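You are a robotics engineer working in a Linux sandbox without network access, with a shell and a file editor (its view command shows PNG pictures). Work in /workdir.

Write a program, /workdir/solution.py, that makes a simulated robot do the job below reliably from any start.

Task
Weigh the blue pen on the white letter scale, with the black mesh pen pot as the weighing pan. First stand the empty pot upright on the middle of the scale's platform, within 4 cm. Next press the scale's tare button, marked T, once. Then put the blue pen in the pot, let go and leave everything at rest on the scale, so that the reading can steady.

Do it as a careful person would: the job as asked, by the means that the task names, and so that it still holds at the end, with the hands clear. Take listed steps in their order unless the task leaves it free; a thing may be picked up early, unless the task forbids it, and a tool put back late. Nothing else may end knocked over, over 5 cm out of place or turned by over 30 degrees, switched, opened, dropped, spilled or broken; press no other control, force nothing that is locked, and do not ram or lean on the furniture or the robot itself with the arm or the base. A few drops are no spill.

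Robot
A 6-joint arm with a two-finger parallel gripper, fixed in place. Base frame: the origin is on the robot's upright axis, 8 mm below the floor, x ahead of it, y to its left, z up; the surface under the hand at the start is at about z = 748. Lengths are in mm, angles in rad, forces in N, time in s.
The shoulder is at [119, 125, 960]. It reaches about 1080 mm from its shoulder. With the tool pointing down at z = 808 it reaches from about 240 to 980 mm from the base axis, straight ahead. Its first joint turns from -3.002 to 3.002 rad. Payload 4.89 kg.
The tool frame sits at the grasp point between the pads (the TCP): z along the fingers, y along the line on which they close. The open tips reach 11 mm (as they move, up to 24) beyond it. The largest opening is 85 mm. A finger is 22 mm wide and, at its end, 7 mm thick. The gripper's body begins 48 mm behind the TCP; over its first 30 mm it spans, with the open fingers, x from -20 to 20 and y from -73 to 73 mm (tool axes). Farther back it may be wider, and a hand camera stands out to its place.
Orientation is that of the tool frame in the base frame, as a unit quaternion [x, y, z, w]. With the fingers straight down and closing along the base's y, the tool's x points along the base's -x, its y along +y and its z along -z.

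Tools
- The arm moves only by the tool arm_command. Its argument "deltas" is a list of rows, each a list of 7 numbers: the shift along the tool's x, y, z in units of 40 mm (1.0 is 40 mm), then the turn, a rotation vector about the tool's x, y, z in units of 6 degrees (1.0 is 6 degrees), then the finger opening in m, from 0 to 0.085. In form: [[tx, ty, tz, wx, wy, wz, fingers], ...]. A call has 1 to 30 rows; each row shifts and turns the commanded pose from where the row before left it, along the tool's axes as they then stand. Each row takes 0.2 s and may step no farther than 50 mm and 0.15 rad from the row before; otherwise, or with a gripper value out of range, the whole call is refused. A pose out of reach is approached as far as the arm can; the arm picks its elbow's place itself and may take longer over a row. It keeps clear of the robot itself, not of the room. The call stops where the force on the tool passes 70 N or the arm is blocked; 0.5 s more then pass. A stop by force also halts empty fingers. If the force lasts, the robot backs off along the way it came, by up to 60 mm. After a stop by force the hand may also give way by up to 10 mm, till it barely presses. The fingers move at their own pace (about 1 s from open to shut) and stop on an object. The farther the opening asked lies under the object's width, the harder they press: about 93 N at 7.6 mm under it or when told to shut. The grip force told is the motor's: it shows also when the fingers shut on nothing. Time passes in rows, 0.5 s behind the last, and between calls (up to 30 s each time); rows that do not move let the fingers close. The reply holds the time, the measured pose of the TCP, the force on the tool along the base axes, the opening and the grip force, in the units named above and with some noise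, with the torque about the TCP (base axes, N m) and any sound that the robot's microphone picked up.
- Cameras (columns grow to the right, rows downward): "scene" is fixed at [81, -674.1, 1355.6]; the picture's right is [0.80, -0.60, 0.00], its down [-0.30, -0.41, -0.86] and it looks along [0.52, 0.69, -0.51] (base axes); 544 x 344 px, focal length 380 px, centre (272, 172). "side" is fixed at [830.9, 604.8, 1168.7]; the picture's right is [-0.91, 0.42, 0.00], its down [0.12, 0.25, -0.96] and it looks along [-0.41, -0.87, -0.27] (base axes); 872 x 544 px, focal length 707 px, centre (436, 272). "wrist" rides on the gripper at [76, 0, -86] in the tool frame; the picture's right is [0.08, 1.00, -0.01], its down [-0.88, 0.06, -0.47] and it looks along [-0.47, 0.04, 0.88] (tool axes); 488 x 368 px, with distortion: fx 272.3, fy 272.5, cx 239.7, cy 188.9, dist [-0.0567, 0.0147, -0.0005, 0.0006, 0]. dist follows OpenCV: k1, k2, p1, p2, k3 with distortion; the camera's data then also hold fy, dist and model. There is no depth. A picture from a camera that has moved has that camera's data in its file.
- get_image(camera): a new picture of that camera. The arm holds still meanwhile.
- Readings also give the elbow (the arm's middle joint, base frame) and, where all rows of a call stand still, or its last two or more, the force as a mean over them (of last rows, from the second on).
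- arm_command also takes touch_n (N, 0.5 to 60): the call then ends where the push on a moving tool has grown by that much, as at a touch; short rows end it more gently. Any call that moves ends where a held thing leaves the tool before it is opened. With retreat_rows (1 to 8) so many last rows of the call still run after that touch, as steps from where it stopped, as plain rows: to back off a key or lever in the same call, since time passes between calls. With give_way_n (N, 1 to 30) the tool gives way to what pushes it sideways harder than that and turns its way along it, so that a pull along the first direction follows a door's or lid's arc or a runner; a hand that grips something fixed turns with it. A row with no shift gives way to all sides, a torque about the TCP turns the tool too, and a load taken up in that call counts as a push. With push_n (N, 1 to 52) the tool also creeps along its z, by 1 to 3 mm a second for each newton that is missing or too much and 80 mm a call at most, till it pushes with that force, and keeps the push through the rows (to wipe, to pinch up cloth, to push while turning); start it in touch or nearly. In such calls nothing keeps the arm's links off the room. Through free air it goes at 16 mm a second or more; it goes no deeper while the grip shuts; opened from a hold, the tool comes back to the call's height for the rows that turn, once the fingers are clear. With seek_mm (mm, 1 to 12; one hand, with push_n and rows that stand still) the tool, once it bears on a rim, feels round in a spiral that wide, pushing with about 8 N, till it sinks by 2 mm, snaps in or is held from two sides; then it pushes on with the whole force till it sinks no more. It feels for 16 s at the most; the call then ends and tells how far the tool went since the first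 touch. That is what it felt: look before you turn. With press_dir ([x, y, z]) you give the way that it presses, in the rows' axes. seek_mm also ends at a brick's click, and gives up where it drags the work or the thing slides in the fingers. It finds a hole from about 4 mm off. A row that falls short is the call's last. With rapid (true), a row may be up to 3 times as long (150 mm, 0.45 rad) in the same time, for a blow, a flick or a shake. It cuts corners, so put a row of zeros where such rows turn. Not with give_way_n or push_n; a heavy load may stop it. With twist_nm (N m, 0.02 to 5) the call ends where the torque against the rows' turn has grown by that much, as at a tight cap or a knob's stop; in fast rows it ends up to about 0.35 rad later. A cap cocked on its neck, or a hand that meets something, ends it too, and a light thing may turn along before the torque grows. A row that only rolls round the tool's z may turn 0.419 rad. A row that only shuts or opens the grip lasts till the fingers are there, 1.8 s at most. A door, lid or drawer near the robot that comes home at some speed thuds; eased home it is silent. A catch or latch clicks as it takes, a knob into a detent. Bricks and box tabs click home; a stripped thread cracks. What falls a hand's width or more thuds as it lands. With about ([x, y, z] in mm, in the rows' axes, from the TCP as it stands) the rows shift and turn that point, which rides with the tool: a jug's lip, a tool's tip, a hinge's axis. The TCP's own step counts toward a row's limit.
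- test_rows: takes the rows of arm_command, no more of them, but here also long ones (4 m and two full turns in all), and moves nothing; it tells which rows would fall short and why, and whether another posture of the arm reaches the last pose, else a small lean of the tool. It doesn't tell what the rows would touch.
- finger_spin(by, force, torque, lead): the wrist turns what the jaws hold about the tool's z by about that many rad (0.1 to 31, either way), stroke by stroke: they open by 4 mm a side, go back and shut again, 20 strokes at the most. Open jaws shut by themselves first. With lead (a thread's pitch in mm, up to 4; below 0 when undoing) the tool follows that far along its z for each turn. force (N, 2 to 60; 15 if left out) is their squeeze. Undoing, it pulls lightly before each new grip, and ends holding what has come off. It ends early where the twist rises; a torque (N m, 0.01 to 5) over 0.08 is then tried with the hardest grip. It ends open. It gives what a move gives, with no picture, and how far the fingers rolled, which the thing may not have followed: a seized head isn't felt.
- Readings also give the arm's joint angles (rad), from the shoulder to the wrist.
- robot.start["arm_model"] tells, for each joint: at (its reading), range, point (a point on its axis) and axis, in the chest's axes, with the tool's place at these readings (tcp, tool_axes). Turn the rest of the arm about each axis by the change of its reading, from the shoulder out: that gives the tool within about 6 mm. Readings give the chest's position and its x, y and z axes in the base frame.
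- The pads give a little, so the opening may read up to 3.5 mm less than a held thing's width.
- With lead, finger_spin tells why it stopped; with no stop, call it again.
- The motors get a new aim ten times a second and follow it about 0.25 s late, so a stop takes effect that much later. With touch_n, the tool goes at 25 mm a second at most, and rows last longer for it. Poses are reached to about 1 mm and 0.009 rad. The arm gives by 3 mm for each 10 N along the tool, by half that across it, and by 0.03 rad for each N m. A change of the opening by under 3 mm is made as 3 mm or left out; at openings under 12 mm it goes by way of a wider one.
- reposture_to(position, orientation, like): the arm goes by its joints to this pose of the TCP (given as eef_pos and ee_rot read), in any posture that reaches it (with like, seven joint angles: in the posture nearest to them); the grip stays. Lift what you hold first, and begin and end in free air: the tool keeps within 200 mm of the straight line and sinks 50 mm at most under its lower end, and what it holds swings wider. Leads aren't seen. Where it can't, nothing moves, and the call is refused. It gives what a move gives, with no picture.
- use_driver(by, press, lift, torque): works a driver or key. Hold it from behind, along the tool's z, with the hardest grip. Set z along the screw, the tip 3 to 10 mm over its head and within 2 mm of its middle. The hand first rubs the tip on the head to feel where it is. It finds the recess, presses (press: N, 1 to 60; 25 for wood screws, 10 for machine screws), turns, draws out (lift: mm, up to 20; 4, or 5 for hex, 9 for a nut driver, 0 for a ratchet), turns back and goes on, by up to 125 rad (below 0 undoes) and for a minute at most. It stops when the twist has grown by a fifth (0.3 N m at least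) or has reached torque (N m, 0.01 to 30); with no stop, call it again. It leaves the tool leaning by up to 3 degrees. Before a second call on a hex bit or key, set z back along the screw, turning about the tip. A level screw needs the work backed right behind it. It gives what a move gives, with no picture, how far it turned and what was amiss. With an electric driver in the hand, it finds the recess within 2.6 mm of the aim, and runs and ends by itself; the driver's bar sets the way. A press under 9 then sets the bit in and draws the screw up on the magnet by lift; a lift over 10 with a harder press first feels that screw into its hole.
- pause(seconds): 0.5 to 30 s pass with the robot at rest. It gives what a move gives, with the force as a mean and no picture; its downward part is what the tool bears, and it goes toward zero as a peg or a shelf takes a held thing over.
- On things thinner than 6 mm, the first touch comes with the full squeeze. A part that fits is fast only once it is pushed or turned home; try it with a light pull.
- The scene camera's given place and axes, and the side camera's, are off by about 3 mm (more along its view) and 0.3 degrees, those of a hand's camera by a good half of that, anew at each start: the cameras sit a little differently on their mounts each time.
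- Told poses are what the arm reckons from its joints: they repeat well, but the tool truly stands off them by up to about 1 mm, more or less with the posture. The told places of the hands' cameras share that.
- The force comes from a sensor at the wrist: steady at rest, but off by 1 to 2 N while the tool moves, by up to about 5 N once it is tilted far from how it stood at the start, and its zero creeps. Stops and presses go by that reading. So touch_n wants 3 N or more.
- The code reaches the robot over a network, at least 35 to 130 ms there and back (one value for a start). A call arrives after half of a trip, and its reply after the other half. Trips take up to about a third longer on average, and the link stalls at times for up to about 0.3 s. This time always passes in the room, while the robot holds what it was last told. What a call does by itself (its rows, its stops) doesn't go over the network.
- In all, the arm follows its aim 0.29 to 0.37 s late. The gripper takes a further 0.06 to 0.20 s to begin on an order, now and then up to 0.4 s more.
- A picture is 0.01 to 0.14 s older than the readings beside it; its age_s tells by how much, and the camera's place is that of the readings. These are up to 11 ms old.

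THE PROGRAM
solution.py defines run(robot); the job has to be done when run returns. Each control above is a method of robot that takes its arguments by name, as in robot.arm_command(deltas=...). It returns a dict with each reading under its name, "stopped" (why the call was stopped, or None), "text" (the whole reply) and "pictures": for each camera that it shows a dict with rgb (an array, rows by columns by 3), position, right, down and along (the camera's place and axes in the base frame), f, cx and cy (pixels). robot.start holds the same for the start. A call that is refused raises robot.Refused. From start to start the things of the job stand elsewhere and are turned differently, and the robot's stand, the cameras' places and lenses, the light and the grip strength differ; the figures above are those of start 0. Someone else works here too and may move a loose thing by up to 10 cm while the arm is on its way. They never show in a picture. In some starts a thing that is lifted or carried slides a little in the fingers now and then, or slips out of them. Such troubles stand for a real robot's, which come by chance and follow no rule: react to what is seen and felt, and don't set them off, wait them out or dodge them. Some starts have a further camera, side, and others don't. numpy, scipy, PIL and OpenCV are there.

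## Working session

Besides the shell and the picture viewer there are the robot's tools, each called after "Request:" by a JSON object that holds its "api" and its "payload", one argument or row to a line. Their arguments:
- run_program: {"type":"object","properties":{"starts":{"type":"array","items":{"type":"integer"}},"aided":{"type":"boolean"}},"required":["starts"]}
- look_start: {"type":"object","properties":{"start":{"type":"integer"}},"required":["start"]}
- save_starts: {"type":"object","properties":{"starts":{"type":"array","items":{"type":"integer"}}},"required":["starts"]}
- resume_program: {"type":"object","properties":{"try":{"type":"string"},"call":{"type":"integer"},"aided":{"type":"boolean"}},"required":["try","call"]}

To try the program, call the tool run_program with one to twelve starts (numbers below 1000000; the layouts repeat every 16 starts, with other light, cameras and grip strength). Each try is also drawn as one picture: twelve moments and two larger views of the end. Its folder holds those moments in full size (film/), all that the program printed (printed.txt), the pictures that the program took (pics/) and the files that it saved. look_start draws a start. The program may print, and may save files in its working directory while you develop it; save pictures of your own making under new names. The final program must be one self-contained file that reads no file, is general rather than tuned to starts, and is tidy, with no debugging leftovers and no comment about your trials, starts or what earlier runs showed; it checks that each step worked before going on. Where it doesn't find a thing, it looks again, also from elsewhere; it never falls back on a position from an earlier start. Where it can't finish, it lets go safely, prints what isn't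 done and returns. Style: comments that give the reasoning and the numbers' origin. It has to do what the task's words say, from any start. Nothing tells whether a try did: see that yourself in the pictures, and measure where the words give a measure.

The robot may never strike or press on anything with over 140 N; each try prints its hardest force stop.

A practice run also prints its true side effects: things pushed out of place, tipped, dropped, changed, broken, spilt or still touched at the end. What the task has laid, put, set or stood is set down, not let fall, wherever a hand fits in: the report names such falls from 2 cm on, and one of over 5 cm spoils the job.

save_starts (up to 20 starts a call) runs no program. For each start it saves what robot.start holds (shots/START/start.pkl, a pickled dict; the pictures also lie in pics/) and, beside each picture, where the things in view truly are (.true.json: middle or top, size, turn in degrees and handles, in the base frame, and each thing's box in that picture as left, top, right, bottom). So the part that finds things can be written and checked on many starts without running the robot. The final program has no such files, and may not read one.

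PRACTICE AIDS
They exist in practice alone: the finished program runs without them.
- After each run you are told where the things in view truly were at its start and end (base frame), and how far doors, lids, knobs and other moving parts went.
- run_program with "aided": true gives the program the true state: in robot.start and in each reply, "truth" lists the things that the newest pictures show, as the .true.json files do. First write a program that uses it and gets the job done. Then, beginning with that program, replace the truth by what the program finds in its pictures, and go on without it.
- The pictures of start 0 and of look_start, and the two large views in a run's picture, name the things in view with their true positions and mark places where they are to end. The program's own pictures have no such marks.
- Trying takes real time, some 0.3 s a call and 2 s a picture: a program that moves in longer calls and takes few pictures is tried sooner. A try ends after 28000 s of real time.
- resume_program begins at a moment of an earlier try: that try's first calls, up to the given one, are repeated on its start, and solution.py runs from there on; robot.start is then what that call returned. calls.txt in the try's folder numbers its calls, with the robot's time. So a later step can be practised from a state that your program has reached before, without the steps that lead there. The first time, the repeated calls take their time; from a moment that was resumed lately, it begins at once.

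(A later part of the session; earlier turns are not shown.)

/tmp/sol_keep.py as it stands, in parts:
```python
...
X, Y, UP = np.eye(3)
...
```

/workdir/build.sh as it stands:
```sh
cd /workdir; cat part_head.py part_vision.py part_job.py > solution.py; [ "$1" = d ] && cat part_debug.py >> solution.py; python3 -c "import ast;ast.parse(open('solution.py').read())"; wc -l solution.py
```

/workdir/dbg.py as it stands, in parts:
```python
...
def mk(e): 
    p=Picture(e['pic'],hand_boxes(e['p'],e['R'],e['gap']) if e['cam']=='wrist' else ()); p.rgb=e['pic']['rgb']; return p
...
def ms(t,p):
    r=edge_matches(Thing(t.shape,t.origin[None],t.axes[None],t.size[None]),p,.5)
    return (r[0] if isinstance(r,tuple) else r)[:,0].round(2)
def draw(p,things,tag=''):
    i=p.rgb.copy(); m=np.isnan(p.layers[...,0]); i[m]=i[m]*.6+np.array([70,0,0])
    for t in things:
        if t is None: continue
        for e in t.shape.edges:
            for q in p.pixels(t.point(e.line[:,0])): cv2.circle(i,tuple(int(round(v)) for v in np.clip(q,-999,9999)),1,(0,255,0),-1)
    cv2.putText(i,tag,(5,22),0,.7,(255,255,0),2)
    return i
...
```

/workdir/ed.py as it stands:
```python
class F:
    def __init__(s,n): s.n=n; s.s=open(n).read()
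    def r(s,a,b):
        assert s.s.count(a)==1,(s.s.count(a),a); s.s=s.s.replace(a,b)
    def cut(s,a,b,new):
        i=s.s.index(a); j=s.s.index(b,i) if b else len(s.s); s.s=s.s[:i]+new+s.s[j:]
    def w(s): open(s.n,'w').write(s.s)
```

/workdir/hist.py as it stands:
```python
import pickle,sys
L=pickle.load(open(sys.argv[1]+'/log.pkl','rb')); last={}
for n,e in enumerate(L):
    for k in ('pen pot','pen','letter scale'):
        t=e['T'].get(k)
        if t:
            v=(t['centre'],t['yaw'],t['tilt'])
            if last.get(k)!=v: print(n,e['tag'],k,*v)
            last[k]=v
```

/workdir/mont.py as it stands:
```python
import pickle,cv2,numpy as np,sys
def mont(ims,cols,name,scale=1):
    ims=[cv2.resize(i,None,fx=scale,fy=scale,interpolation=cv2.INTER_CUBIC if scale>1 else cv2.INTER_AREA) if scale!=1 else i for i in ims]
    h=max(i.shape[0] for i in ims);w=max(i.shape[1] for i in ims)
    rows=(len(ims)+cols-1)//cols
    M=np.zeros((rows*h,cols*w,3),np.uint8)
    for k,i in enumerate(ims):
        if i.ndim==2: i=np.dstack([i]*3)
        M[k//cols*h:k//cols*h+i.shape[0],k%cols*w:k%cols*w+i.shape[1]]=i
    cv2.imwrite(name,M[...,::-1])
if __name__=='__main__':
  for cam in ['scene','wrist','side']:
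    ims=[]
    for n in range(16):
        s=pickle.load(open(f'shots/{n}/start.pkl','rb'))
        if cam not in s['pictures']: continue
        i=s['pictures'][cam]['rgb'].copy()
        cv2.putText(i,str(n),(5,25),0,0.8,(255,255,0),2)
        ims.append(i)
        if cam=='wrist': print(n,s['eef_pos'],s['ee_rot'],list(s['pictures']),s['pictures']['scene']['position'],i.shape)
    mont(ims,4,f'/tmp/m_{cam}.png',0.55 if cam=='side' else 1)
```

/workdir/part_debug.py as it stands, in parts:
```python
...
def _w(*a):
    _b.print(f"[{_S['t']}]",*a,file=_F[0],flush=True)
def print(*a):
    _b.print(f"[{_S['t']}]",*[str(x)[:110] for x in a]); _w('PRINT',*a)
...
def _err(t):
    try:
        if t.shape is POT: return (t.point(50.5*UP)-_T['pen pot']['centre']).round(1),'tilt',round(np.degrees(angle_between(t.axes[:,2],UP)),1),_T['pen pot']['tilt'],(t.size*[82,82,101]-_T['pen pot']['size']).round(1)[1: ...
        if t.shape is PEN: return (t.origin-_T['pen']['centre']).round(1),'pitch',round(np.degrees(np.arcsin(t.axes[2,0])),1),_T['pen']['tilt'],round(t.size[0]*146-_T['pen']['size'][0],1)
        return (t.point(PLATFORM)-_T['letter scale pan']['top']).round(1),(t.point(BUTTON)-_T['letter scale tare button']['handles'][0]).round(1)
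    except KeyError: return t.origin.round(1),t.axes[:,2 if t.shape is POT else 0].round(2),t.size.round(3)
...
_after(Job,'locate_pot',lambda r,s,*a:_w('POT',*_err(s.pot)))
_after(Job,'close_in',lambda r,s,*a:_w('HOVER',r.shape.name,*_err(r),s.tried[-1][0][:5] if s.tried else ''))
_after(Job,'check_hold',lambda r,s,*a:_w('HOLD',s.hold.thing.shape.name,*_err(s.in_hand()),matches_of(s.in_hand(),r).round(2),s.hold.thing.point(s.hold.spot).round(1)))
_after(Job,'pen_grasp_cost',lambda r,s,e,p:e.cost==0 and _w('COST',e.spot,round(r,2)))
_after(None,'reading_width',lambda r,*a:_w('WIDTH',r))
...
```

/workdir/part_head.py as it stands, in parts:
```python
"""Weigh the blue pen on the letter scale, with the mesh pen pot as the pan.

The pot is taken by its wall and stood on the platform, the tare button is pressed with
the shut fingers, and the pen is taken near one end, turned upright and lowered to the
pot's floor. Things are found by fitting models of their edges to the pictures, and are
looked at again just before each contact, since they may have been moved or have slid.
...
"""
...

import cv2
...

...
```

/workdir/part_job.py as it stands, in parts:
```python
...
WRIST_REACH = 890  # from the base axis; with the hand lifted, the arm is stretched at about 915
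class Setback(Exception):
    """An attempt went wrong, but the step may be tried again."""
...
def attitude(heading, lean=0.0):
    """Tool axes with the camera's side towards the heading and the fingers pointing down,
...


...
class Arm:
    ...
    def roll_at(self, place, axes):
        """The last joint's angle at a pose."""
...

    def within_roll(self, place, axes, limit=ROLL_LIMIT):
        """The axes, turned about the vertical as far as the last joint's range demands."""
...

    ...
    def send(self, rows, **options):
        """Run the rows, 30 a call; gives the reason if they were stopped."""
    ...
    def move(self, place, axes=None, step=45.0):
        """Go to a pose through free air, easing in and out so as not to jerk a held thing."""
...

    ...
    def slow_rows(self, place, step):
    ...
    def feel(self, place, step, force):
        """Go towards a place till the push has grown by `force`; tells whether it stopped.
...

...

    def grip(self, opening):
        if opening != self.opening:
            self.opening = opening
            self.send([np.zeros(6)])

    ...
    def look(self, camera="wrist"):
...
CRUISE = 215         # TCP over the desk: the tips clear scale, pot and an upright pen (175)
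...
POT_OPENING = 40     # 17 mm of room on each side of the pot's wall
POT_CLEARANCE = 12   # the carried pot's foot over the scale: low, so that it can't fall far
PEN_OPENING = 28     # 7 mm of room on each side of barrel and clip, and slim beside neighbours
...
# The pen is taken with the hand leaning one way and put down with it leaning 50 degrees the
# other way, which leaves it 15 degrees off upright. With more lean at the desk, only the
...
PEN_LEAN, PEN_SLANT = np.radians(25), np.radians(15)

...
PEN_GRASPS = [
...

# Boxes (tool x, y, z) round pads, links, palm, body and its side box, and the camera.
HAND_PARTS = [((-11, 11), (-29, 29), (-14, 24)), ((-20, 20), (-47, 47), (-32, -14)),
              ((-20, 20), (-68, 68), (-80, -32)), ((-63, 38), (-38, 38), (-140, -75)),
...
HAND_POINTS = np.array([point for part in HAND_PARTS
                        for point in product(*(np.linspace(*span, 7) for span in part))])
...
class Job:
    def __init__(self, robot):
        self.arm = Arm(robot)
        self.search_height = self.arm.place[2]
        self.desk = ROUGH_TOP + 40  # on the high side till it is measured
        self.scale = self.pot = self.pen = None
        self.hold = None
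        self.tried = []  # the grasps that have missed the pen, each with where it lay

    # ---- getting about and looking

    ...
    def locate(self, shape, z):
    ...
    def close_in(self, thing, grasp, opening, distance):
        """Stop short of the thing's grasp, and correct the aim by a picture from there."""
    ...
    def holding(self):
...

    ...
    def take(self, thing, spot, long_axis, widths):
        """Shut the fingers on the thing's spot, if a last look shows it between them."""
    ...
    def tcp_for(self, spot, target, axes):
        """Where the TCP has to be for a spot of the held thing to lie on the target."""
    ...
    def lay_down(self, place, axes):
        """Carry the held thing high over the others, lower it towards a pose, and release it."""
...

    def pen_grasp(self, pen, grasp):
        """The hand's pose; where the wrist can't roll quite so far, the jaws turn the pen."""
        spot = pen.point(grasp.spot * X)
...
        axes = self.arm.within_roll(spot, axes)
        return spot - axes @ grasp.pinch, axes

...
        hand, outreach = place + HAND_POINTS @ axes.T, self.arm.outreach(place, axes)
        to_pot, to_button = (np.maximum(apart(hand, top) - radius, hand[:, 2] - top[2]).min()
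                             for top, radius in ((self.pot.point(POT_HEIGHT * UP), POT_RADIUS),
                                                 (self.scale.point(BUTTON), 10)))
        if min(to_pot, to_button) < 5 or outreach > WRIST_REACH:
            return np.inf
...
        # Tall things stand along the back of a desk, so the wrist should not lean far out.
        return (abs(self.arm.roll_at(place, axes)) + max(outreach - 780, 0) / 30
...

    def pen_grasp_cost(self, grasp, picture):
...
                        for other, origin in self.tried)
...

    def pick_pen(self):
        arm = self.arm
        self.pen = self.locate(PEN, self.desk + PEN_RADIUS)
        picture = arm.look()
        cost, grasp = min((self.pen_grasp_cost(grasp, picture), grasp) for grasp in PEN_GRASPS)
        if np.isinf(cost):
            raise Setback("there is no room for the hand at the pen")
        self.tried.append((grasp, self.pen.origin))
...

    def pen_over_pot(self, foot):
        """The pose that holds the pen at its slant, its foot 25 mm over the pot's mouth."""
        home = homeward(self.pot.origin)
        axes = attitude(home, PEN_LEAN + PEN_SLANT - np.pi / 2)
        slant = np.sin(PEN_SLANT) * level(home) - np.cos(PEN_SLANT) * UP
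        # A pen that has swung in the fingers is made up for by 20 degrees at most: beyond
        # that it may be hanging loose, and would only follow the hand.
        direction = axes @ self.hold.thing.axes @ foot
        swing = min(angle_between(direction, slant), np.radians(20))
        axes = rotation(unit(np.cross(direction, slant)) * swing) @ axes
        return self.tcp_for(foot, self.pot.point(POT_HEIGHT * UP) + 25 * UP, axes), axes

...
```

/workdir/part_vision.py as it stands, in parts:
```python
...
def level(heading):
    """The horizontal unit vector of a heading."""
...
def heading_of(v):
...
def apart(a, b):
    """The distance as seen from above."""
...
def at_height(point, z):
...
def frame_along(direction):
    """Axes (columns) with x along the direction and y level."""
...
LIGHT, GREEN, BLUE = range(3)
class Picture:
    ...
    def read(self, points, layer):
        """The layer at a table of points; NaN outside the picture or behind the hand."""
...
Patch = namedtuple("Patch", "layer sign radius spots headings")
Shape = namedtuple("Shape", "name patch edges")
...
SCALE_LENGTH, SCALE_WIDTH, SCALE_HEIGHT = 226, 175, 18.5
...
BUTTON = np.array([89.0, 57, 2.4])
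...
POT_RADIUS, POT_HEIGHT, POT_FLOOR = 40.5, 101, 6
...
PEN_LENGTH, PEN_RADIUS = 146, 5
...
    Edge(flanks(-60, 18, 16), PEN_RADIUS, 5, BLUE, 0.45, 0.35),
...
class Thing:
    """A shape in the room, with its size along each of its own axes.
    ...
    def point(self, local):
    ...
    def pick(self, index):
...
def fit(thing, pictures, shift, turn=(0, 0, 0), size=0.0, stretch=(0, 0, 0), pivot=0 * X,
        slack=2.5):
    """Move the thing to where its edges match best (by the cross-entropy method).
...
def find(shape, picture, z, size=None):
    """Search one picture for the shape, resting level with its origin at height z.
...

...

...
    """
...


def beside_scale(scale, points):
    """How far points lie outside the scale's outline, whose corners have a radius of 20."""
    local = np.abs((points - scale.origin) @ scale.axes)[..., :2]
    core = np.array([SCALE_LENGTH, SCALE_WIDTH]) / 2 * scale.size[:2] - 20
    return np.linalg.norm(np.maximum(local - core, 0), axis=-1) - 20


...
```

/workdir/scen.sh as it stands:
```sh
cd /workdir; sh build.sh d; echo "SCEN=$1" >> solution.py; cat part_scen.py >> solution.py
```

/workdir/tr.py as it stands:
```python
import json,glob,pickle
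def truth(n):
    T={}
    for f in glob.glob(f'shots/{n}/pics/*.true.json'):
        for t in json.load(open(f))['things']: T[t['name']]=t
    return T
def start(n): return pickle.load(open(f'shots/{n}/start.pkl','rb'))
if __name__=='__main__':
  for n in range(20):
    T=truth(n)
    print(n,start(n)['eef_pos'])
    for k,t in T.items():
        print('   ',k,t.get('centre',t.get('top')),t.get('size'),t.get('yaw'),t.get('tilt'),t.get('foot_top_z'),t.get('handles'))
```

View /tmp/a.png

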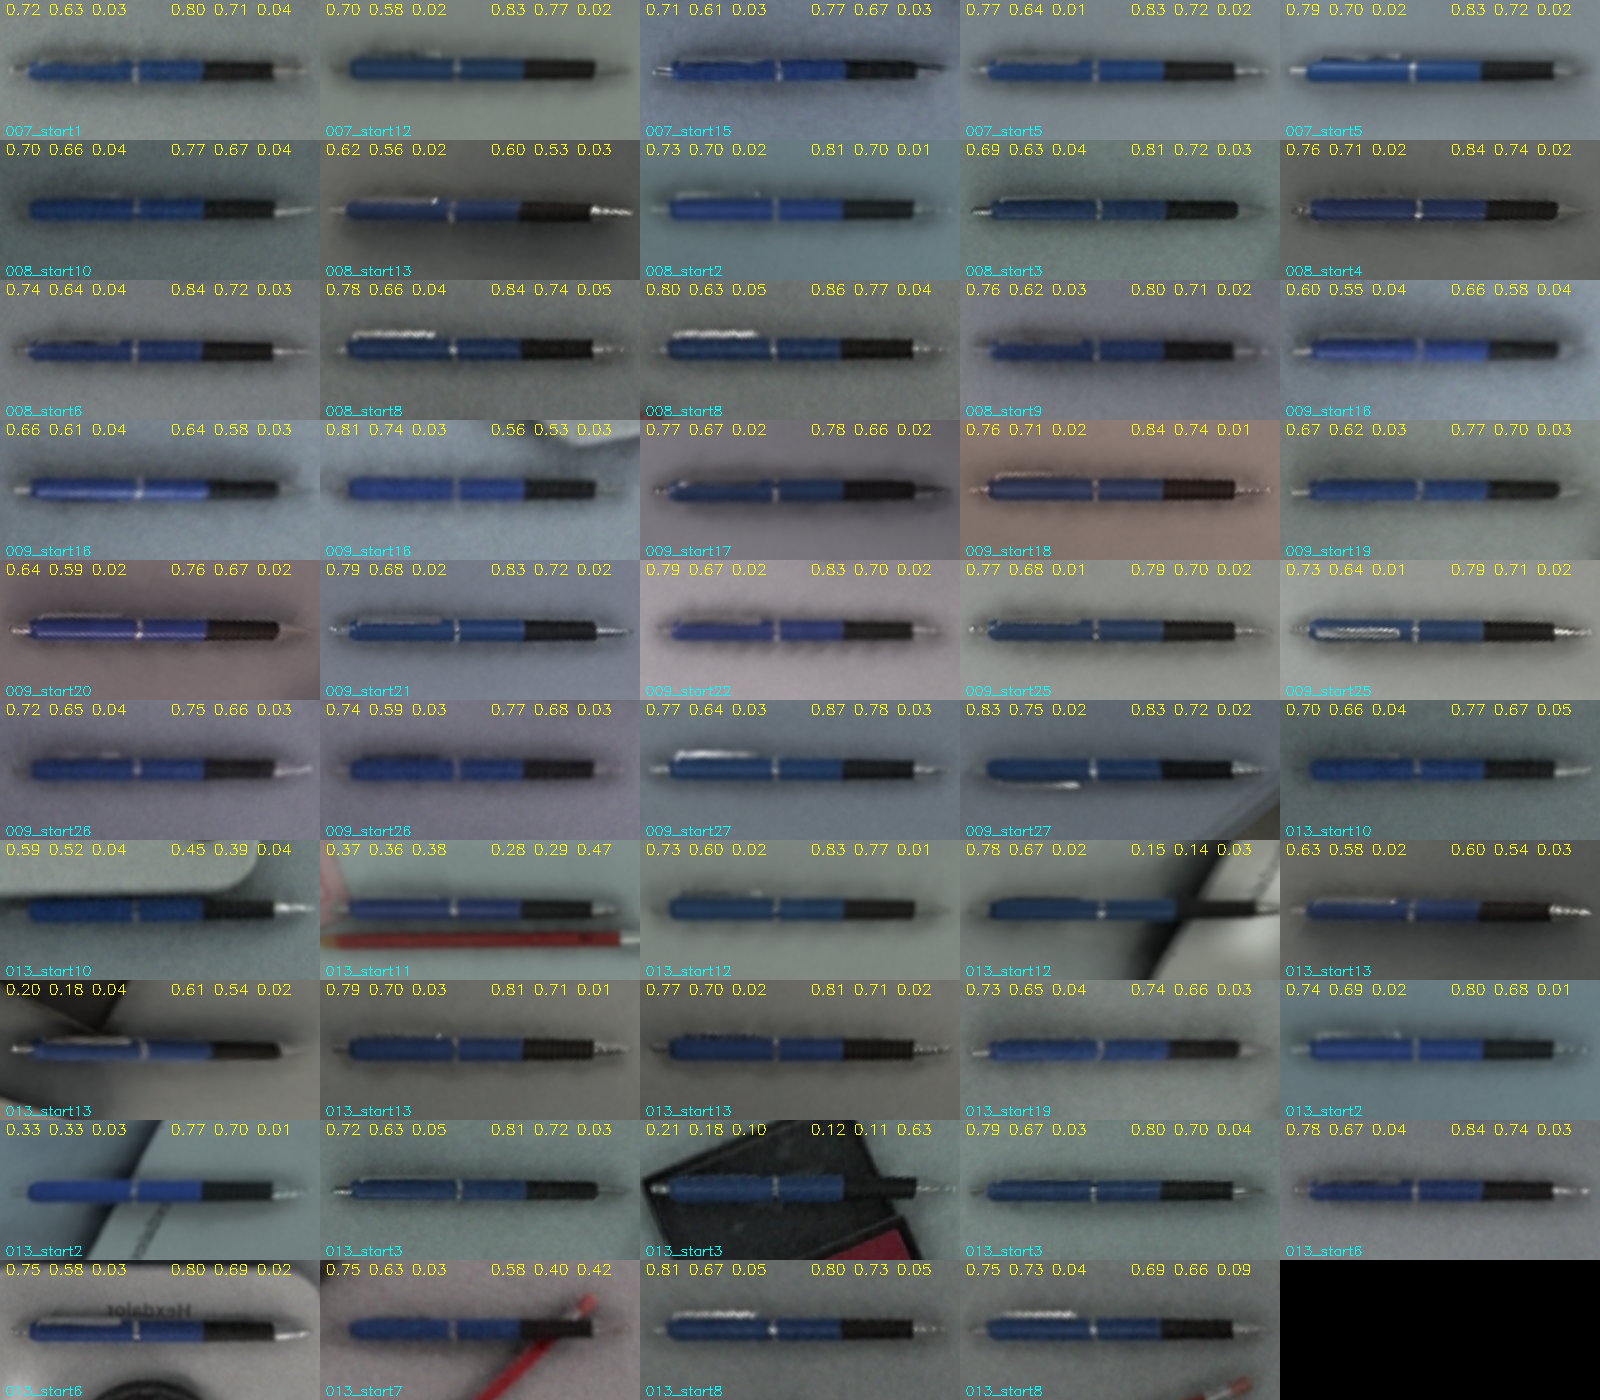

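```bash
cd /workdir && python3 - <<'E'
from ed import F
f=F('part_vision.py')
if 'def cluttered' not in f.s:
    f.r("""PEN = Shape("pen", Patch(BLUE, 1, 14, [s * X for s in range(-52, 9, 10)], 60), [""","""PEN_SPOTS = list(product(range(-52, 9, 10), (-2.5, 0, 2.5), [0]))
PEN = Shape("pen", Patch(BLUE, 1, 14, PEN_SPOTS, 60), [""")
    f.r("def beside_scale(",'''def cluttered(pen, spot, picture):
    """Whether something lies where the fingers would land beside this spot of the pen.

    On a bare desk, the pen's soft shadow takes less than half of the light, and the colour
    varies by under 0.1; a pencil gives 0.4.
    """
    x, y = np.meshgrid(np.arange(-12, 13, 2), np.r_[-26:-9:2, 10:27:2])
    ground = pen.point(np.dstack([x + spot, y, 0 * x]))
    light, green = (np.ma.masked_invalid(picture.read(ground, layer)).compressed()
                    for layer in (LIGHT, GREEN))
    return light.size > 0 and (light.min() < 0.45 * light.max() or np.ptp(green) > 0.22)


def beside_scale(''')
    f.w()
f=F('part_job.py')
if 'PEN_SLIDE' not in f.s:
    f.cut("PEN_SPOT = 44","# The pen is taken with","PEN_SLIDE = 75       # brings an end clear of a pencil lying alongside, or of the scale's corner\n")
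    f.cut("# A grasp: its spot along the pen","# Boxes (tool x",'''
# A way to take the pen: its cost, the spot along the pen, the camera's side (0: towards the
# tip), the hand's lean and opening, and where the pen's axis then lies in the tool frame.
PenGrasp = namedtuple("PenGrasp", "cost spot side lean opening pinch")
PEN_GRASPS = [
    # Leaning, near an end: still on barrel or grip, and over the rim once the pen is in the pot.
    *(PenGrasp(cost, spot, np.pi * (spot > 0), PEN_LEAN, PEN_OPENING, (-6, 0, 21.5))
      for cost, spot in ((0, -44), (0, 44), (3, -56), (3, 51))),
    # Upright, to fetch it from where the hand can't lean.
    *(PenGrasp(9, spot, side, 0, PEN_OPENING, (0, 0, 19.5))
      for spot, side in product(range(-50, 51, 25), (0, np.pi))),
    # The shut tips on top of it, to slide it out from where no finger fits beside it.
    *(PenGrasp(11 + abs(aside) / 10, spot, side, 0, 0, (aside, 0, 29))
      for spot, side, aside in product((-40, 40), (np.pi / 2, -np.pi / 2), (0, 7, -7)))]

''')
    f.r("    def grip(self, opening):",'''    def slide(self, shift, force):
        """Move sideways while pressing down with the force."""
        self.send(self.slow_rows(self.place + shift, 3), push_n=force)

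    def grip(self, opening):''')
    f.cut("    def pen_grasp(self, pen, grasp):","    def pen_over_pot",'''    def pen_grasp(self, pen, grasp):
        """The hand's pose; where the wrist can't roll quite so far, the jaws turn the pen."""
        spot = pen.point(grasp.spot * X)
        axes = attitude(heading_of(pen.axes[:, 0]) + grasp.side, grasp.lean)
        axes = self.arm.within_roll(spot, axes)
        return spot - axes @ grasp.pinch, axes

    def pose_cost(self, place, axes):
        """How awkward a pose is, weighed in rad of wrist roll; infinite where it is ruled out."""
        hand, outreach = place + HAND_POINTS @ axes.T, self.arm.outreach(place, axes)
        to_pot, to_button = (np.maximum(apart(hand, top) - radius, hand[:, 2] - top[2]).min()
                             for top, radius in ((self.pot.point(POT_HEIGHT * UP), POT_RADIUS),
                                                 (self.scale.point(BUTTON), 10)))
        if min(to_pot, to_button) < 5 or outreach > WRIST_REACH:
            return np.inf
        low = hand[hand[:, 2] < self.scale.origin[2] - 5]
        on_scale = 3 - beside_scale(self.scale, low).min(initial=3)
        # Tall things stand along the back of a desk, so the wrist should not lean far out.
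        return (abs(self.arm.roll_at(place, axes)) + max(outreach - 780, 0) / 30
                + 3 * (to_pot < 25) + 2 * on_scale)

    def pen_grasp_cost(self, grasp, picture):
        cost = grasp.cost + self.pose_cost(*self.pen_grasp(self.pen, grasp))
        cost += 5 * sum(other == grasp and apart(origin, self.pen.origin) < 10
                        for other, origin in self.tried)
        if grasp.opening:
            return cost + 15 * cluttered(self.pen, grasp.spot, picture)
        # A slide should end clear of the scale, and lead away from the desk's edges.
        goal = self.pen.point((grasp.spot + np.sign(grasp.spot) * PEN_SLIDE) * X)
        return (cost + 4 * (beside_scale(self.scale, goal) < 20)
                + abs(np.hypot(*goal[:2]) - 600) / 50)

    def pick_pen(self):
        arm = self.arm
        self.pen = self.locate(PEN, self.desk + PEN_RADIUS)
        picture = arm.look()
        cost, grasp = min((self.pen_grasp_cost(grasp, picture), grasp) for grasp in PEN_GRASPS)
        if np.isinf(cost):
            raise Setback("there is no room for the hand at the pen")
        self.tried.append((grasp, self.pen.origin))
        pen = self.close_in(self.pen, lambda seen: self.pen_grasp(seen, grasp), grasp.opening, 35)
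        place = self.pen_grasp(pen, grasp)[0]
        # The desk's height is felt, since every millimetre of pad beside the pen counts.
        touched = arm.feel(place + 12 * UP, 4, 4) or arm.feel(place - 9 * UP, 1, 3)
        if arm.place[2] > place[2] + 5:
            raise Setback("the fingers met something beside the pen")
        if not grasp.opening:
            arm.slide(np.sign(grasp.spot) * PEN_SLIDE * pen.axes[:, 0], 5)
            raise Setback("the pen first had to be slid out of a cramped spot")
        if touched:
            arm.move(arm.place + 0.8 * UP)
        # The pen reads 8 to 13 mm, by how its clip lies; together with a pencil it reads 15.
        self.take(pen, grasp.spot * X, X, (6, 14))
        self.tried.clear()
        if not grasp.lean:
            # Lay it across the front of the scale, with room for a finger in between.
            axes = attitude(heading_of(self.scale.axes[:, 1]))
            target = at_height(self.scale.point((SCALE_LENGTH / 2 + 55) * X), self.desk)
            self.lay_down(self.tcp_for(0 * X, target, axes), axes)
            raise Setback("the pen first had to be fetched from a cramped spot")

''')
    f.r("""        self.hold = None
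        arm.grip(max(arm.opening, PEN_OPENING))
""","""        self.hold = None
        if arm.gap > EMPTY_GAP:
            arm.grip(max(arm.opening, PEN_OPENING))
""")
    f.r('''        """Whether the thing is still there: empty fingers shut to 0, the pot's wall leaves 5 mm."""
        return self.hold is not None and self.arm.gap > 1.5''','''        return self.hold is not None and self.arm.gap > EMPTY_GAP''')
    f.r("ATTEMPTS = 8\n","ATTEMPTS = 8         # for each step: a thing may be moved, and slip, more than once\nEMPTY_GAP = 1.5      # empty fingers shut to 0, and the pot's wall leaves 5\n")
    f.w()
f=F('part_debug.py')
f.s=f.s.replace("lambda r,s,e,p:e.lean and _w('COST',e.end,round(r,2))","lambda r,s,e,p:e.cost==0 and _w('COST',e.spot,round(r,2))").replace("_w('HOVER',r.shape.name,*_err(r))","_w('HOVER',r.shape.name,*_err(r),s.tried[-1][0][:5] if s.tried else '')"); f.w()
E
sh scen.sh "{3:('at','ink pad',0,40,35),6:('flat',-85,0,90,35),7:('at','pencil',-17,0,22),10:('flat',30,96,0,35),11:('at','pencil',14,0,22),12:('flat',121,0,90,35),13:('flat',-20,95,0,35),24:('flat',35,0,90,35)}"
```

```text
1191 solution.py
```

Request:
{"api": "run_program", "payload": {
  "starts": [3,6,7,10,11,12,13,24],
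  "aided": true
}}

```text
start 3: the program ran to its end; ended at 372 s after 227 calls; force stops 0; side effects: none; picture: runs/014_start3/film.png
truly, at the start (base frame, mm): pen pot middle [600.0, 55.0, 739.0], turned 65.0 degrees; letter scale pan top [681.0, -219.0, 709.0], turned -103.0 degrees; letter scale tare button middle [571.0, -249.0, 710.0], slid to -0.0 (shut 0.0, open 2.0); pen middle [507.0, -346.0, 696.0], turned 22.0 degrees; letter scale middle [664.0, -216.0, 700.0], turned -103.0 degrees; ink pad middle [693.0, -465.0, 699.0], turned -128.0 degrees; pencil middle [391.0, -527.0, 695.0], turned -117.0 degrees
truly, at the end (base frame, mm): pen pot middle [683.0, -217.0, 756.0], turned 64.0 degrees; letter scale pan top [681.0, -219.0, 709.0], turned -103.0 degrees; letter scale tare button middle [571.0, -249.0, 710.0], slid to -0.0 (shut 0.0, open 2.0); pen middle [688.0, -218.0, 771.0], turned -17.0 degrees; letter scale middle [664.0, -216.0, 700.0], turned -103.0 degrees
truly, parts that move: letter scale tare button slides from 0 (shut) to 2 (open) mm: -0 at the start, -0 to -0 on the way, -0 at the end; letterbox lock turns from 0 (shut) to 90 (open) degrees: 0 at the start, 0 to 0 on the way, 0 at the end; letterbox door turns from 0 (shut) to 112 (open) degrees: 0 at the start, 0 to 0 on the way, 0 at the end; top drawer slides from 0 (shut) to 370 (open) mm: 0 at the start, 0 to 0 on the way, 0 at the end; middle drawer slides from 0 (shut) to 370 (open) mm: 0 at the start, 0 to 0 on the way, 0 at the end; desk lamp switch slides from 0 (shut) to 2 (open) mm: -0 at the start, -0 to -0 on the way, -0 at the end
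/workdir/runs/014_start3
[173.3] Setback: practice drop ('at', 'ink pad', 0, 40, 35).
[256.2] Setback: the pen first had to be fetched from a cramped spot.
[372.4] Done: the pen rests in the pot on the tared scale.

start 6: the program ran to its end; ended at 289 s after 192 calls; force stops 0; side effects: none; picture: runs/014_start6/film.png
truly, at the start (base frame, mm): pen pot middle [512.0, 207.0, 793.0], turned 90.0 degrees; letter scale pan top [642.0, -1.0, 761.0], turned -105.0 degrees; letter scale tare button middle [523.0, -28.0, 762.0], slid to -0.0 (shut 0.0, open 2.0); pen middle [472.0, -203.0, 748.0], turned -78.0 degrees; black key middle [813.0, 267.0, 890.0], turned 4.0 degrees; letterbox lock middle [830.0, 260.0, 890.0], turned to 0.0 degrees (shut 0.0, open 90.0); letter scale middle [624.0, 3.0, 752.0], turned -105.0 degrees; letterbox door middle [817.0, 329.0, 885.0], turned to 0.0 degrees (shut 0.0, open 112.0)
truly, at the end (base frame, mm): pen pot middle [640.0, 0.0, 812.0], turned 91.0 degrees; letter scale pan top [642.0, -1.0, 761.0], turned -105.0 degrees; letter scale tare button middle [523.0, -28.0, 762.0], slid to -0.0 (shut 0.0, open 2.0); pen middle [646.0, 2.0, 826.0], turned 5.0 degrees; letter scale middle [624.0, 3.0, 752.0], turned -105.0 degrees; pencil middle [414.0, -301.0, 746.0], turned -105.0 degrees
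truly, parts that move: letter scale tare button slides from 0 (shut) to 2 (open) mm: -0 at the start, -0 to -0 on the way, -0 at the end; letterbox lock turns from 0 (shut) to 90 (open) degrees: 0 at the start, 0 to 0 on the way, 0 at the end; letterbox door turns from 0 (shut) to 112 (open) degrees: 0 at the start, 0 to 0 on the way, 0 at the end
/workdir/runs/014_start6
[35.2] Setback: the pot is no longer where it was.
[184.5] Setback: practice drop ('flat', -85, 0, 90, 35).
[289.4] Done: the pen rests in the pot on the tared scale.

start 7: the program ran to its end; ended at 634 s after 348 calls; force stops 0; side effects: pencil was pushed out of place; picture: runs/014_start7/film.png
truly, at the start (base frame, mm): pen pot middle [638.0, 84.0, 718.0], turned 14.0 degrees; letter scale pan top [770.0, -208.0, 690.0], turned -109.0 degrees; letter scale tare button middle [661.0, -225.0, 691.0], slid to -0.0 (shut 0.0, open 2.0); pen middle [536.0, -326.0, 678.0], turned 118.0 degrees; black key middle [879.0, 101.0, 806.0], turned -2.0 degrees; letterbox door middle [889.0, 156.0, 801.0], turned to 0.0 degrees (shut 0.0, open 112.0)
truly, at the end (base frame, mm): pen pot middle [769.0, -206.0, 735.0], turned 11.0 degrees; letter scale pan top [770.0, -208.0, 690.0], turned -109.0 degrees; letter scale tare button middle [661.0, -225.0, 691.0], slid to -0.0 (shut 0.0, open 2.0); pen middle [603.0, -459.0, 677.0], turned 85.0 degrees; pencil middle [622.0, -409.0, 676.0], turned -97.0 degrees; ink pad middle [760.0, -472.0, 680.0], turned -104.0 degrees; letter scale middle [754.0, -203.0, 681.0], turned -109.0 degrees; pink envelope middle [680.0, -587.0, 673.0], turned -4.0 degrees; rubber stamp middle [944.0, -388.0, 709.0], turned -107.0 degrees
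truly, parts that move: letter scale tare button slides from 0 (shut) to 2 (open) mm: -0 at the start, -0 to -0 on the way, -0 at the end; letterbox door turns from 0 (shut) to 112 (open) degrees: 0 at the start, 0 to 0 on the way, 0 at the end; letterbox lock turns from 0 (shut) to 90 (open) degrees: 0 at the start, 0 to 0 on the way, 0 at the end; desk lamp switch slides from 0 (shut) to 2 (open) mm: -0 at the start, -0 to -0 on the way, -0 at the end
/workdir/runs/014_start7
[168.4] Setback: practice drop ('at', 'pencil', -17, 0, 22).
[232.3] Setback: the pen first had to be slid out of a cramped spot.
[295.3] Setback: the pen first had to be slid out of a cramped spot.
[356.5] Setback: the pen first had to be slid out of a cramped spot.
[423.0] Setback: the pen first had to be slid out of a cramped spot.
[489.3] Setback: the pen first had to be slid out of a cramped spot.
[558.0] Setback: the pen first had to be slid out of a cramped spot.
[630.1] Setback: the pen first had to be slid out of a cramped spot.
[633.8] Not done: put the pen in the pot, see that the pot is still in place, take the hand clear (the pen first had t

start 10: the program ran to its end; ended at 488 s after 279 calls; force stops 0; side effects: none; picture: runs/014_start10/film.png
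truly, at the start (base frame, mm): pen pot middle [614.0, 18.0, 787.0], turned -178.0 degrees; letter scale pan top [707.0, -270.0, 755.0], turned -108.0 degrees; letter scale tare button middle [587.0, -290.0, 756.0], slid to -0.0 (shut 0.0, open 2.0); pen middle [553.0, -445.0, 741.0], turned 71.0 degrees
truly, at the end (base frame, mm): pen pot middle [705.0, -271.0, 806.0], turned -180.0 degrees; letter scale pan top [707.0, -270.0, 755.0], turned -108.0 degrees; letter scale tare button middle [587.0, -290.0, 756.0], slid to -0.0 (shut 0.0, open 2.0); pen middle [709.0, -276.0, 820.0], turned 156.0 degrees; letter scale middle [689.0, -265.0, 746.0], turned -108.0 degrees
truly, parts that move: letter scale tare button slides from 0 (shut) to 2 (open) mm: -0 at the start, -0 to -0 on the way, -0 at the end; letterbox door turns from 0 (shut) to 112 (open) degrees: 0 at the start, 0 to 0 on the way, 0 at the end
/workdir/runs/014_start10
[174.0] Setback: practice drop ('flat', 30, 96, 0, 35).
[232.3] Setback: the pen is no longer where it was.
[293.4] Setback: the pen first had to be slid out of a cramped spot.
[487.6] Done: the pen rests in the pot on the tared scale.

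start 11: the program ran to its end; ended at 347 s after 216 calls; force stops 0; side effects: none; picture: runs/014_start11/film.png
truly, at the start (base frame, mm): pen pot middle [511.0, -36.0, 718.0], turned -146.0 degrees; letter scale pan top [713.0, -151.0, 689.0], turned -83.0 degrees; letter scale tare button middle [622.0, -214.0, 690.0], slid to -0.0 (shut 0.0, open 2.0); pen middle [436.0, -274.0, 677.0], turned 112.0 degrees; letter scale middle [696.0, -153.0, 681.0], turned -83.0 degrees; pencil middle [535.0, -429.0, 676.0], turned -70.0 degrees
truly, at the end (base frame, mm): pen pot middle [710.0, -151.0, 735.0], turned -146.0 degrees; letter scale pan top [713.0, -151.0, 689.0], turned -83.0 degrees; letter scale tare button middle [622.0, -214.0, 690.0], slid to -0.0 (shut 0.0, open 2.0); pen middle [725.0, -153.0, 753.0], turned -10.0 degrees; letter scale middle [696.0, -153.0, 681.0], turned -83.0 degrees
truly, parts that move: letter scale tare button slides from 0 (shut) to 2 (open) mm: -0 at the start, -0 to -0 on the way, -0 at the end; letterbox door turns from 0 (shut) to 112 (open) degrees: 0 at the start, 0 to 0 on the way, 0 at the end; letterbox lock turns from 0 (shut) to 90 (open) degrees: 0 at the start, 0 to 0 on the way, 0 at the end
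/workdir/runs/014_start11
[165.4] Setback: practice drop ('at', 'pencil', 14, 0, 22).
[231.5] Setback: the pen first had to be slid out of a cramped spot.
[347.1] Done: the pen rests in the pot on the tared scale.

start 12: the program ran to its end; ended at 330 s after 215 calls; force stops 0; side effects: none; picture: runs/014_start12/film.png
truly, at the start (base frame, mm): pen pot middle [693.0, 177.0, 747.0], turned -81.0 degrees; letter scale pan top [693.0, -154.0, 716.0], turned -95.0 degrees; letter scale tare button middle [587.0, -199.0, 717.0], slid to -0.0 (shut 0.0, open 2.0); pen middle [496.0, -249.0, 704.0], turned 87.0 degrees; pencil middle [513.0, -470.0, 703.0], turned -138.0 degrees; letter scale middle [675.0, -153.0, 708.0], turned -95.0 degrees
truly, at the end (base frame, mm): pen pot middle [692.0, -152.0, 764.0], turned -79.0 degrees; letter scale pan top [693.0, -154.0, 716.0], turned -95.0 degrees; letter scale tare button middle [587.0, -199.0, 717.0], slid to -0.0 (shut 0.0, open 2.0); pen middle [696.0, -153.0, 778.0], turned 166.0 degrees; letter scale middle [675.0, -153.0, 708.0], turned -95.0 degrees
truly, parts that move: letter scale tare button slides from 0 (shut) to 2 (open) mm: -0 at the start, -0 to -0 on the way, -0 at the end; letterbox lock turns from 0 (shut) to 90 (open) degrees: 0 at the start, 0 to 0 on the way, 0 at the end; letterbox door turns from 0 (shut) to 112 (open) degrees: 0 at the start, 0 to 0 on the way, 0 at the end; top drawer slides from 0 (shut) to 371 (open) mm: 0 at the start, 0 to 0 on the way, 0 at the end
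/workdir/runs/014_start12
[161.7] Setback: practice drop ('flat', 121, 0, 90, 35).
[223.1] Setback: the pen first had to be slid out of a cramped spot.
[329.6] Done: the pen rests in the pot on the tared scale.

start 13: the program ran to its end; ended at 515 s after 272 calls; force stops 0; side effects: none; picture: runs/014_start13/film.png
truly, at the start (base frame, mm): pen pot middle [549.0, -48.0, 717.0], turned 178.0 degrees; letter scale pan top [652.0, -221.0, 688.0], turned -79.0 degrees; letter scale tare button middle [568.0, -289.0, 689.0], slid to -0.0 (shut 0.0, open 2.0); pen middle [498.0, -384.0, 676.0], turned -148.0 degrees; letter scale middle [636.0, -224.0, 680.0], turned -79.0 degrees; pencil middle [542.0, -490.0, 675.0], turned -70.0 degrees; ink pad middle [710.0, -388.0, 678.0], turned -68.0 degrees
truly, at the end (base frame, mm): pen pot middle [650.0, -221.0, 733.0], turned 179.0 degrees; letter scale pan top [652.0, -221.0, 688.0], turned -79.0 degrees; letter scale tare button middle [568.0, -289.0, 689.0], slid to -0.0 (shut 0.0, open 2.0); pen middle [664.0, -230.0, 752.0], turned 153.0 degrees; letter scale middle [636.0, -224.0, 680.0], turned -79.0 degrees; pencil middle [542.0, -490.0, 675.0], turned -70.0 degrees
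truly, parts that move: letter scale tare button slides from 0 (shut) to 2 (open) mm: -0 at the start, -0 to -0 on the way, -0 at the end; letterbox door turns from 0 (shut) to 112 (open) degrees: 0 at the start, 0 to 0 on the way, 0 at the end; top drawer slides from 0 (shut) to 350 (open) mm: 0 at the start, 0 to 0 on the way, 0 at the end; middle drawer slides from 0 (shut) to 350 (open) mm: 0 at the start, 0 to 0 on the way, 0 at the end; desk lamp switch slides from 0 (shut) to 2 (open) mm: -0 at the start, -0 to -0 on the way, -0 at the end
/workdir/runs/014_start13
[178.2] Setback: practice drop ('flat', -20, 95, 0, 35).
[324.6] Setback: the pen first had to be slid out of a cramped spot.
[396.0] Setback: the pen first had to be slid out of a cramped spot.
[514.9] Done: the pen rests in the pot on the tared scale.

start 24: the program ran to its end; ended at 317 s after 209 calls; force stops 0; side effects: none; picture: runs/014_start24/film.png
truly, at the start (base frame, mm): pen pot middle [545.0, 60.0, 747.0], turned 81.0 degrees; letter scale pan top [659.0, -185.0, 717.0], turned -92.0 degrees; letter scale tare button middle [556.0, -234.0, 718.0], slid to -0.0 (shut 0.0, open 2.0); pen middle [522.0, -374.0, 704.0], turned 113.0 degrees
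truly, at the end (base frame, mm): pen pot middle [659.0, -184.0, 764.0], turned 81.0 degrees; letter scale pan top [659.0, -185.0, 717.0], turned -92.0 degrees; letter scale tare button middle [556.0, -234.0, 718.0], slid to -0.0 (shut 0.0, open 2.0); pen middle [664.0, -183.0, 777.0], turned 169.0 degrees; letter scale middle [642.0, -185.0, 708.0], turned -92.0 degrees; ink pad middle [694.0, -369.0, 707.0], turned -105.0 degrees
truly, parts that move: letter scale tare button slides from 0 (shut) to 2 (open) mm: -0 at the start, -0 to -0 on the way, -0 at the end; letterbox door turns from 0 (shut) to 112 (open) degrees: 0 at the start, 0 to 0 on the way, 0 at the end
/workdir/runs/014_start24
[167.9] Setback: practice drop ('flat', 35, 0, 90, 35).
[317.4] Done: the pen rests in the pot on the tared scale.
```

```bash
cd /workdir && sed -i "s/('pen pot','pen','letter scale')/('pen pot','pen','letter scale','pencil')/" hist.py; python3 hist.py runs/014_start7 | grep -v pot; grep -E 'HOVER pen|COST' runs/014_start7/trace.txt | cut -c1-140 | head -14; for n in 10 13 24; do grep -c 'TRI pen None' runs/014_start$n/trace.txt; done; cat > /tmp/t.py <<'E'
import sys; sys.path.insert(0,'/workdir')
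from dbg import *
np.set_printoptions(suppress=True,linewidth=200)
ims=[]
L=pickle.load(open(f'runs/014_start7/log.pkl','rb'))
ims+=[draw(mk(e),[],'7') for e in L if e['tag']=='pick_pen'][1:4]
for s in (10,13,24):
  L=pickle.load(open(f'runs/014_start{s}/log.pkl','rb')); tr_=open(f'runs/014_start{s}/trace.txt').read().split('\n')
  bad=[int(tr_[i-1].split()[2]) for i,l in enumerate(tr_) if 'TRI pen None' in l]; print(s,bad)
  for b in bad[:2]:
   for n in range(b-2,b+1):
        e=L[n]
        if e['tag']!='triangulate': continue
        p=mk(e); T=e['T']['pen']; o=np.array(T['centre'])
        tr=max((fit(Thing(PEN,o,frame_along(level(np.radians(T['yaw']+k))),np.full(3,T['size'][0]/150)),[p],(2,2,0),(0,0,.02)) for k in (0,180)),key=lambda t:ms(t,p).sum())
        f=find(PEN,p,o[2])
        print(s,n,ms(tr,p),f and (f.origin-o).round(),f and f.size[0].round(2),f and ms(f,p))
   ims.append(draw(p,[f],f'{s}:{n}'))
mont(ims,3,'/tmp/a.png',1)
E
python3 /tmp/t.py
```

```text
0 look_around pen [536.0, -326.0, 678.0] 118.0 0
1 triangulate letter scale [754.0, -203.0, 681.0] -109.0 0
3 triangulate pencil [614.0, -461.0, 676.0] -96.0 0
[139.8] COST -44 0.17
[139.8] COST 44 2.85
[148.0] HOVER pen [ 0.1 -2.4  2. ] pitch -0.0 0 -3.1 (0, -44, 0.0, np.float64(0.4363323129985824), 28)
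[212.1] COST -44 17.55
[212.1] COST 44 17.25
[220.3] HOVER pen [-0.4  0.   2.7] pitch -0.1 36 -3.5 (11.0, 40, 1.5707963267948966, 0, 0)
[274.9] COST -44 17.54
[274.9] COST 44 17.25
[283.0] HOVER pen [-0.5 -1.   3.2] pitch 0.4 36 -3.7 (11.7, 40, 1.5707963267948966, 0, 0)
[336.2] COST -44 17.52
[336.2] COST 44 17.24
[344.3] HOVER pen [-0.2 -0.8  2.9] pitch -0.3 36 -3.5 (11.7, 40, 1.5707963267948966, 0, 0)
[397.5] COST -44 17.54
[397.5] COST 44 17.25
4
2
0
10 [52, 56, 59, 63]
10 51 [0.55 0.76 0.62 0.55 0.38] [-2.  1.  0.] 0.98 [0.55 0.76 0.62 0.55 0.39]
10 52 [0.58 0.67 0.6  0.49 0.38] None None None
10 54 [0.56 0.77 0.57 0.56 0.39] [-2.  1.  0.] 0.98 [0.56 0.77 0.57 0.56 0.39]
10 55 [0.59 0.67 0.61 0.49 0.43] [ 5. -2.  0.] 0.84 [0.66 0.74 0.28 0.48 0.02]
10 56 [0.63 0.54 0.6  0.56 0.47] [-2.  1.  0.] 0.98 [0.63 0.56 0.6  0.55 0.47]
13 [34, 40]
13 32 [0.66 0.16 0.56 0.75 0.35] [ 1. -2.  0.] 0.87 [0.65 0.15 0.55 0.78 0.35]
13 33 [0.67 0.17 0.59 0.79 0.31] [ 1. -2.  0.] 0.87 [0.67 0.17 0.59 0.79 0.31]
13 34 [0.54 0.14 0.5  0.7  0.3 ] [-31.  -4.   0.] 0.79 [0.44 0.54 0.42 0.38 0.01]
13 38 [0.67 0.16 0.56 0.76 0.32] [ 1. -1.  0.] 0.87 [0.67 0.14 0.54 0.8  0.33]
13 39 [0.67 0.17 0.54 0.78 0.33] [ 1. -2.  0.] 0.87 [0.67 0.17 0.54 0.8  0.33]
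13 40 [0.58 0.12 0.56 0.72 0.29] [-34.  -4.   0.] 0.85 [0.43 0.58 0.39 0.45 0.  ]
24 []
```

View /tmp/a.png

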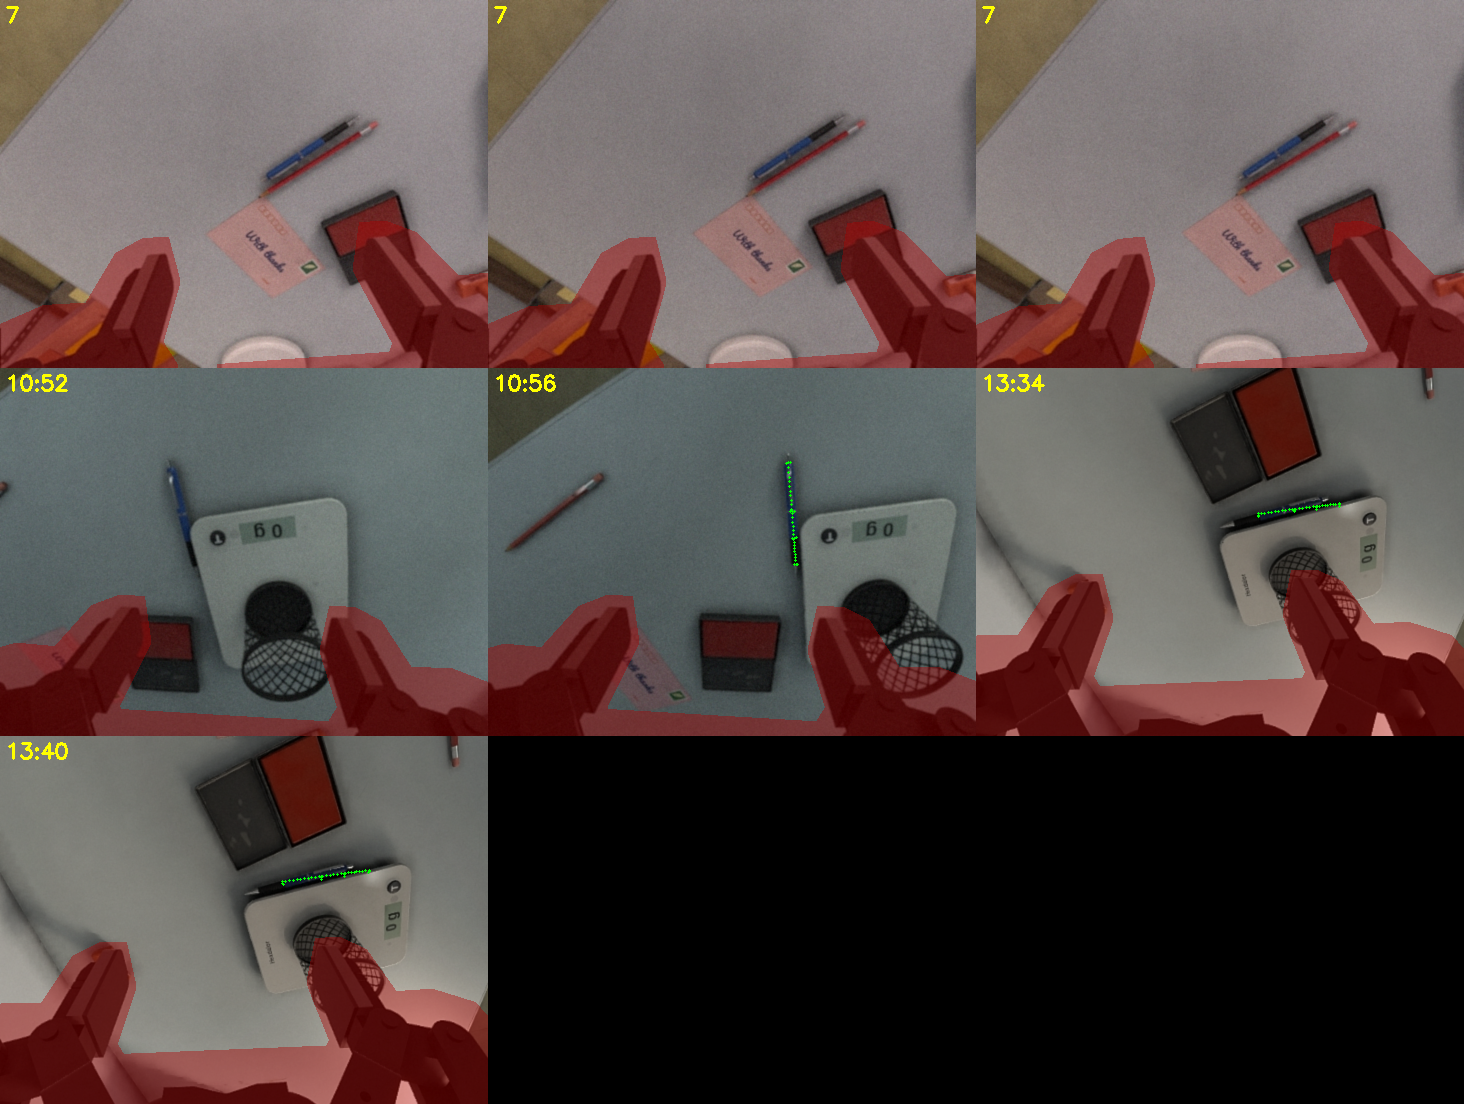

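```bash
cd /workdir && python3 - <<'E'
from ed import F
f=F('part_job.py')
if 'other == grasp and' in f.s:
    f.r("""        cost += 5 * sum(other == grasp and apart(origin, self.pen.origin) < 10
                        for other, origin in self.tried)""","""        cost += 6 * sum(spot == grasp.spot and apart(origin, self.pen.origin) < 10
                        for spot, origin in self.tried)""")
    f.r("self.tried.append((grasp, self.pen.origin))","self.tried.append((grasp.spot, self.pen.origin))")
    f.r("  # the grasps that have missed the pen, each with where it lay","  # spots of the pen that were tried in vain, each with where it lay")
    f.w()
f=F('part_vision.py')
if 'array_split' not in f.s:
    f.r("""        rough.append((scores.max(), guesses.pick(scores.argmax())))
""","""        # Roughly seen, a pen looks alike either way round, so each half turn gets its chance.
        rough += [(scores[half].max(), guesses.pick(half[scores[half].argmax()]))
                  for half in np.array_split(np.arange(len(scores)), 2)]
""")
    f.r("for _, thing in rough[:2]]","for _, thing in rough[:4]]")
    f.w()
E
cat > t_pen.py <<'E'
from dbg import *
import glob,sys
from multiprocessing import Pool
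cv2.setNumThreads(1)
def job(d):
    L=pickle.load(open(d+'/log.pkl','rb')); E=[e for n,e in enumerate(L) if n>30 and e['tag']=='triangulate'][:16]; out=[]
    for name,sp_ in (('one',list(product(range(-52,9,10),[0],[0]))),('lat',PEN_SPOTS),('fine',list(product(range(-50,9,6),(-1.5,1.5),[0])))):
        sh=PEN._replace(patch=PEN.patch._replace(spots=sp_)); r=[]; t0=time.process_time()
        for e in E:
            o=np.array(e['T']['pen']['centre']); f=find(sh,mk(e),o[2]); r.append(bool(f) and apart(f.origin,o)<5.2)
        out.append(f"{name} {sum(r)}/{len(r)} {(time.process_time()-t0)/max(len(r),1):.1f}s")
    return d,out
for r in Pool(4).map(job,['runs/013_start11','runs/013_start10','runs/014_start10','runs/014_start13','runs/014_start11','runs/014_start12','runs/014_start3','runs/014_start24']): print(*r)
E
nproc; OMP_NUM_THREADS=1 OPENBLAS_NUM_THREADS=1 python3 t_pen.py
```

```text
2
runs/013_start11 ['one 12/16 1.1s', 'lat 16/16 2.9s', 'fine 16/16 2.7s']
runs/013_start10 ['one 16/16 1.3s', 'lat 16/16 3.5s', 'fine 16/16 3.3s']
runs/014_start10 ['one 13/16 1.3s', 'lat 12/16 3.4s', 'fine 16/16 3.3s']
runs/014_start13 ['one 14/15 1.3s', 'lat 14/15 3.4s', 'fine 15/15 3.3s']
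runs/014_start11 ['one 6/6 1.2s', 'lat 6/6 2.9s', 'fine 6/6 2.8s']
runs/014_start12 ['one 6/6 1.2s', 'lat 6/6 2.7s', 'fine 6/6 2.5s']
runs/014_start3 ['one 6/6 1.3s', 'lat 6/6 3.2s', 'fine 6/6 2.9s']
runs/014_start24 ['one 3/3 1.3s', 'lat 3/3 3.3s', 'fine 3/3 3.1s']
```

```bash
cd /workdir && python3 - <<'E'
from ed import F
f=F('part_vision.py'); f.s=f.s.replace("list(product(range(-52, 9, 10), (-2.5, 0, 2.5), [0]))","list(product(range(-50, 9, 6), (-1.5, 1.5), [0]))"); f.w()
f=F('part_debug.py'); f.s=f.s.replace("s.tried[-1][0][:5]","s.tried[-1][0]"); f.w()
E
sh build.sh d
```

```text
1193 solution.py
```

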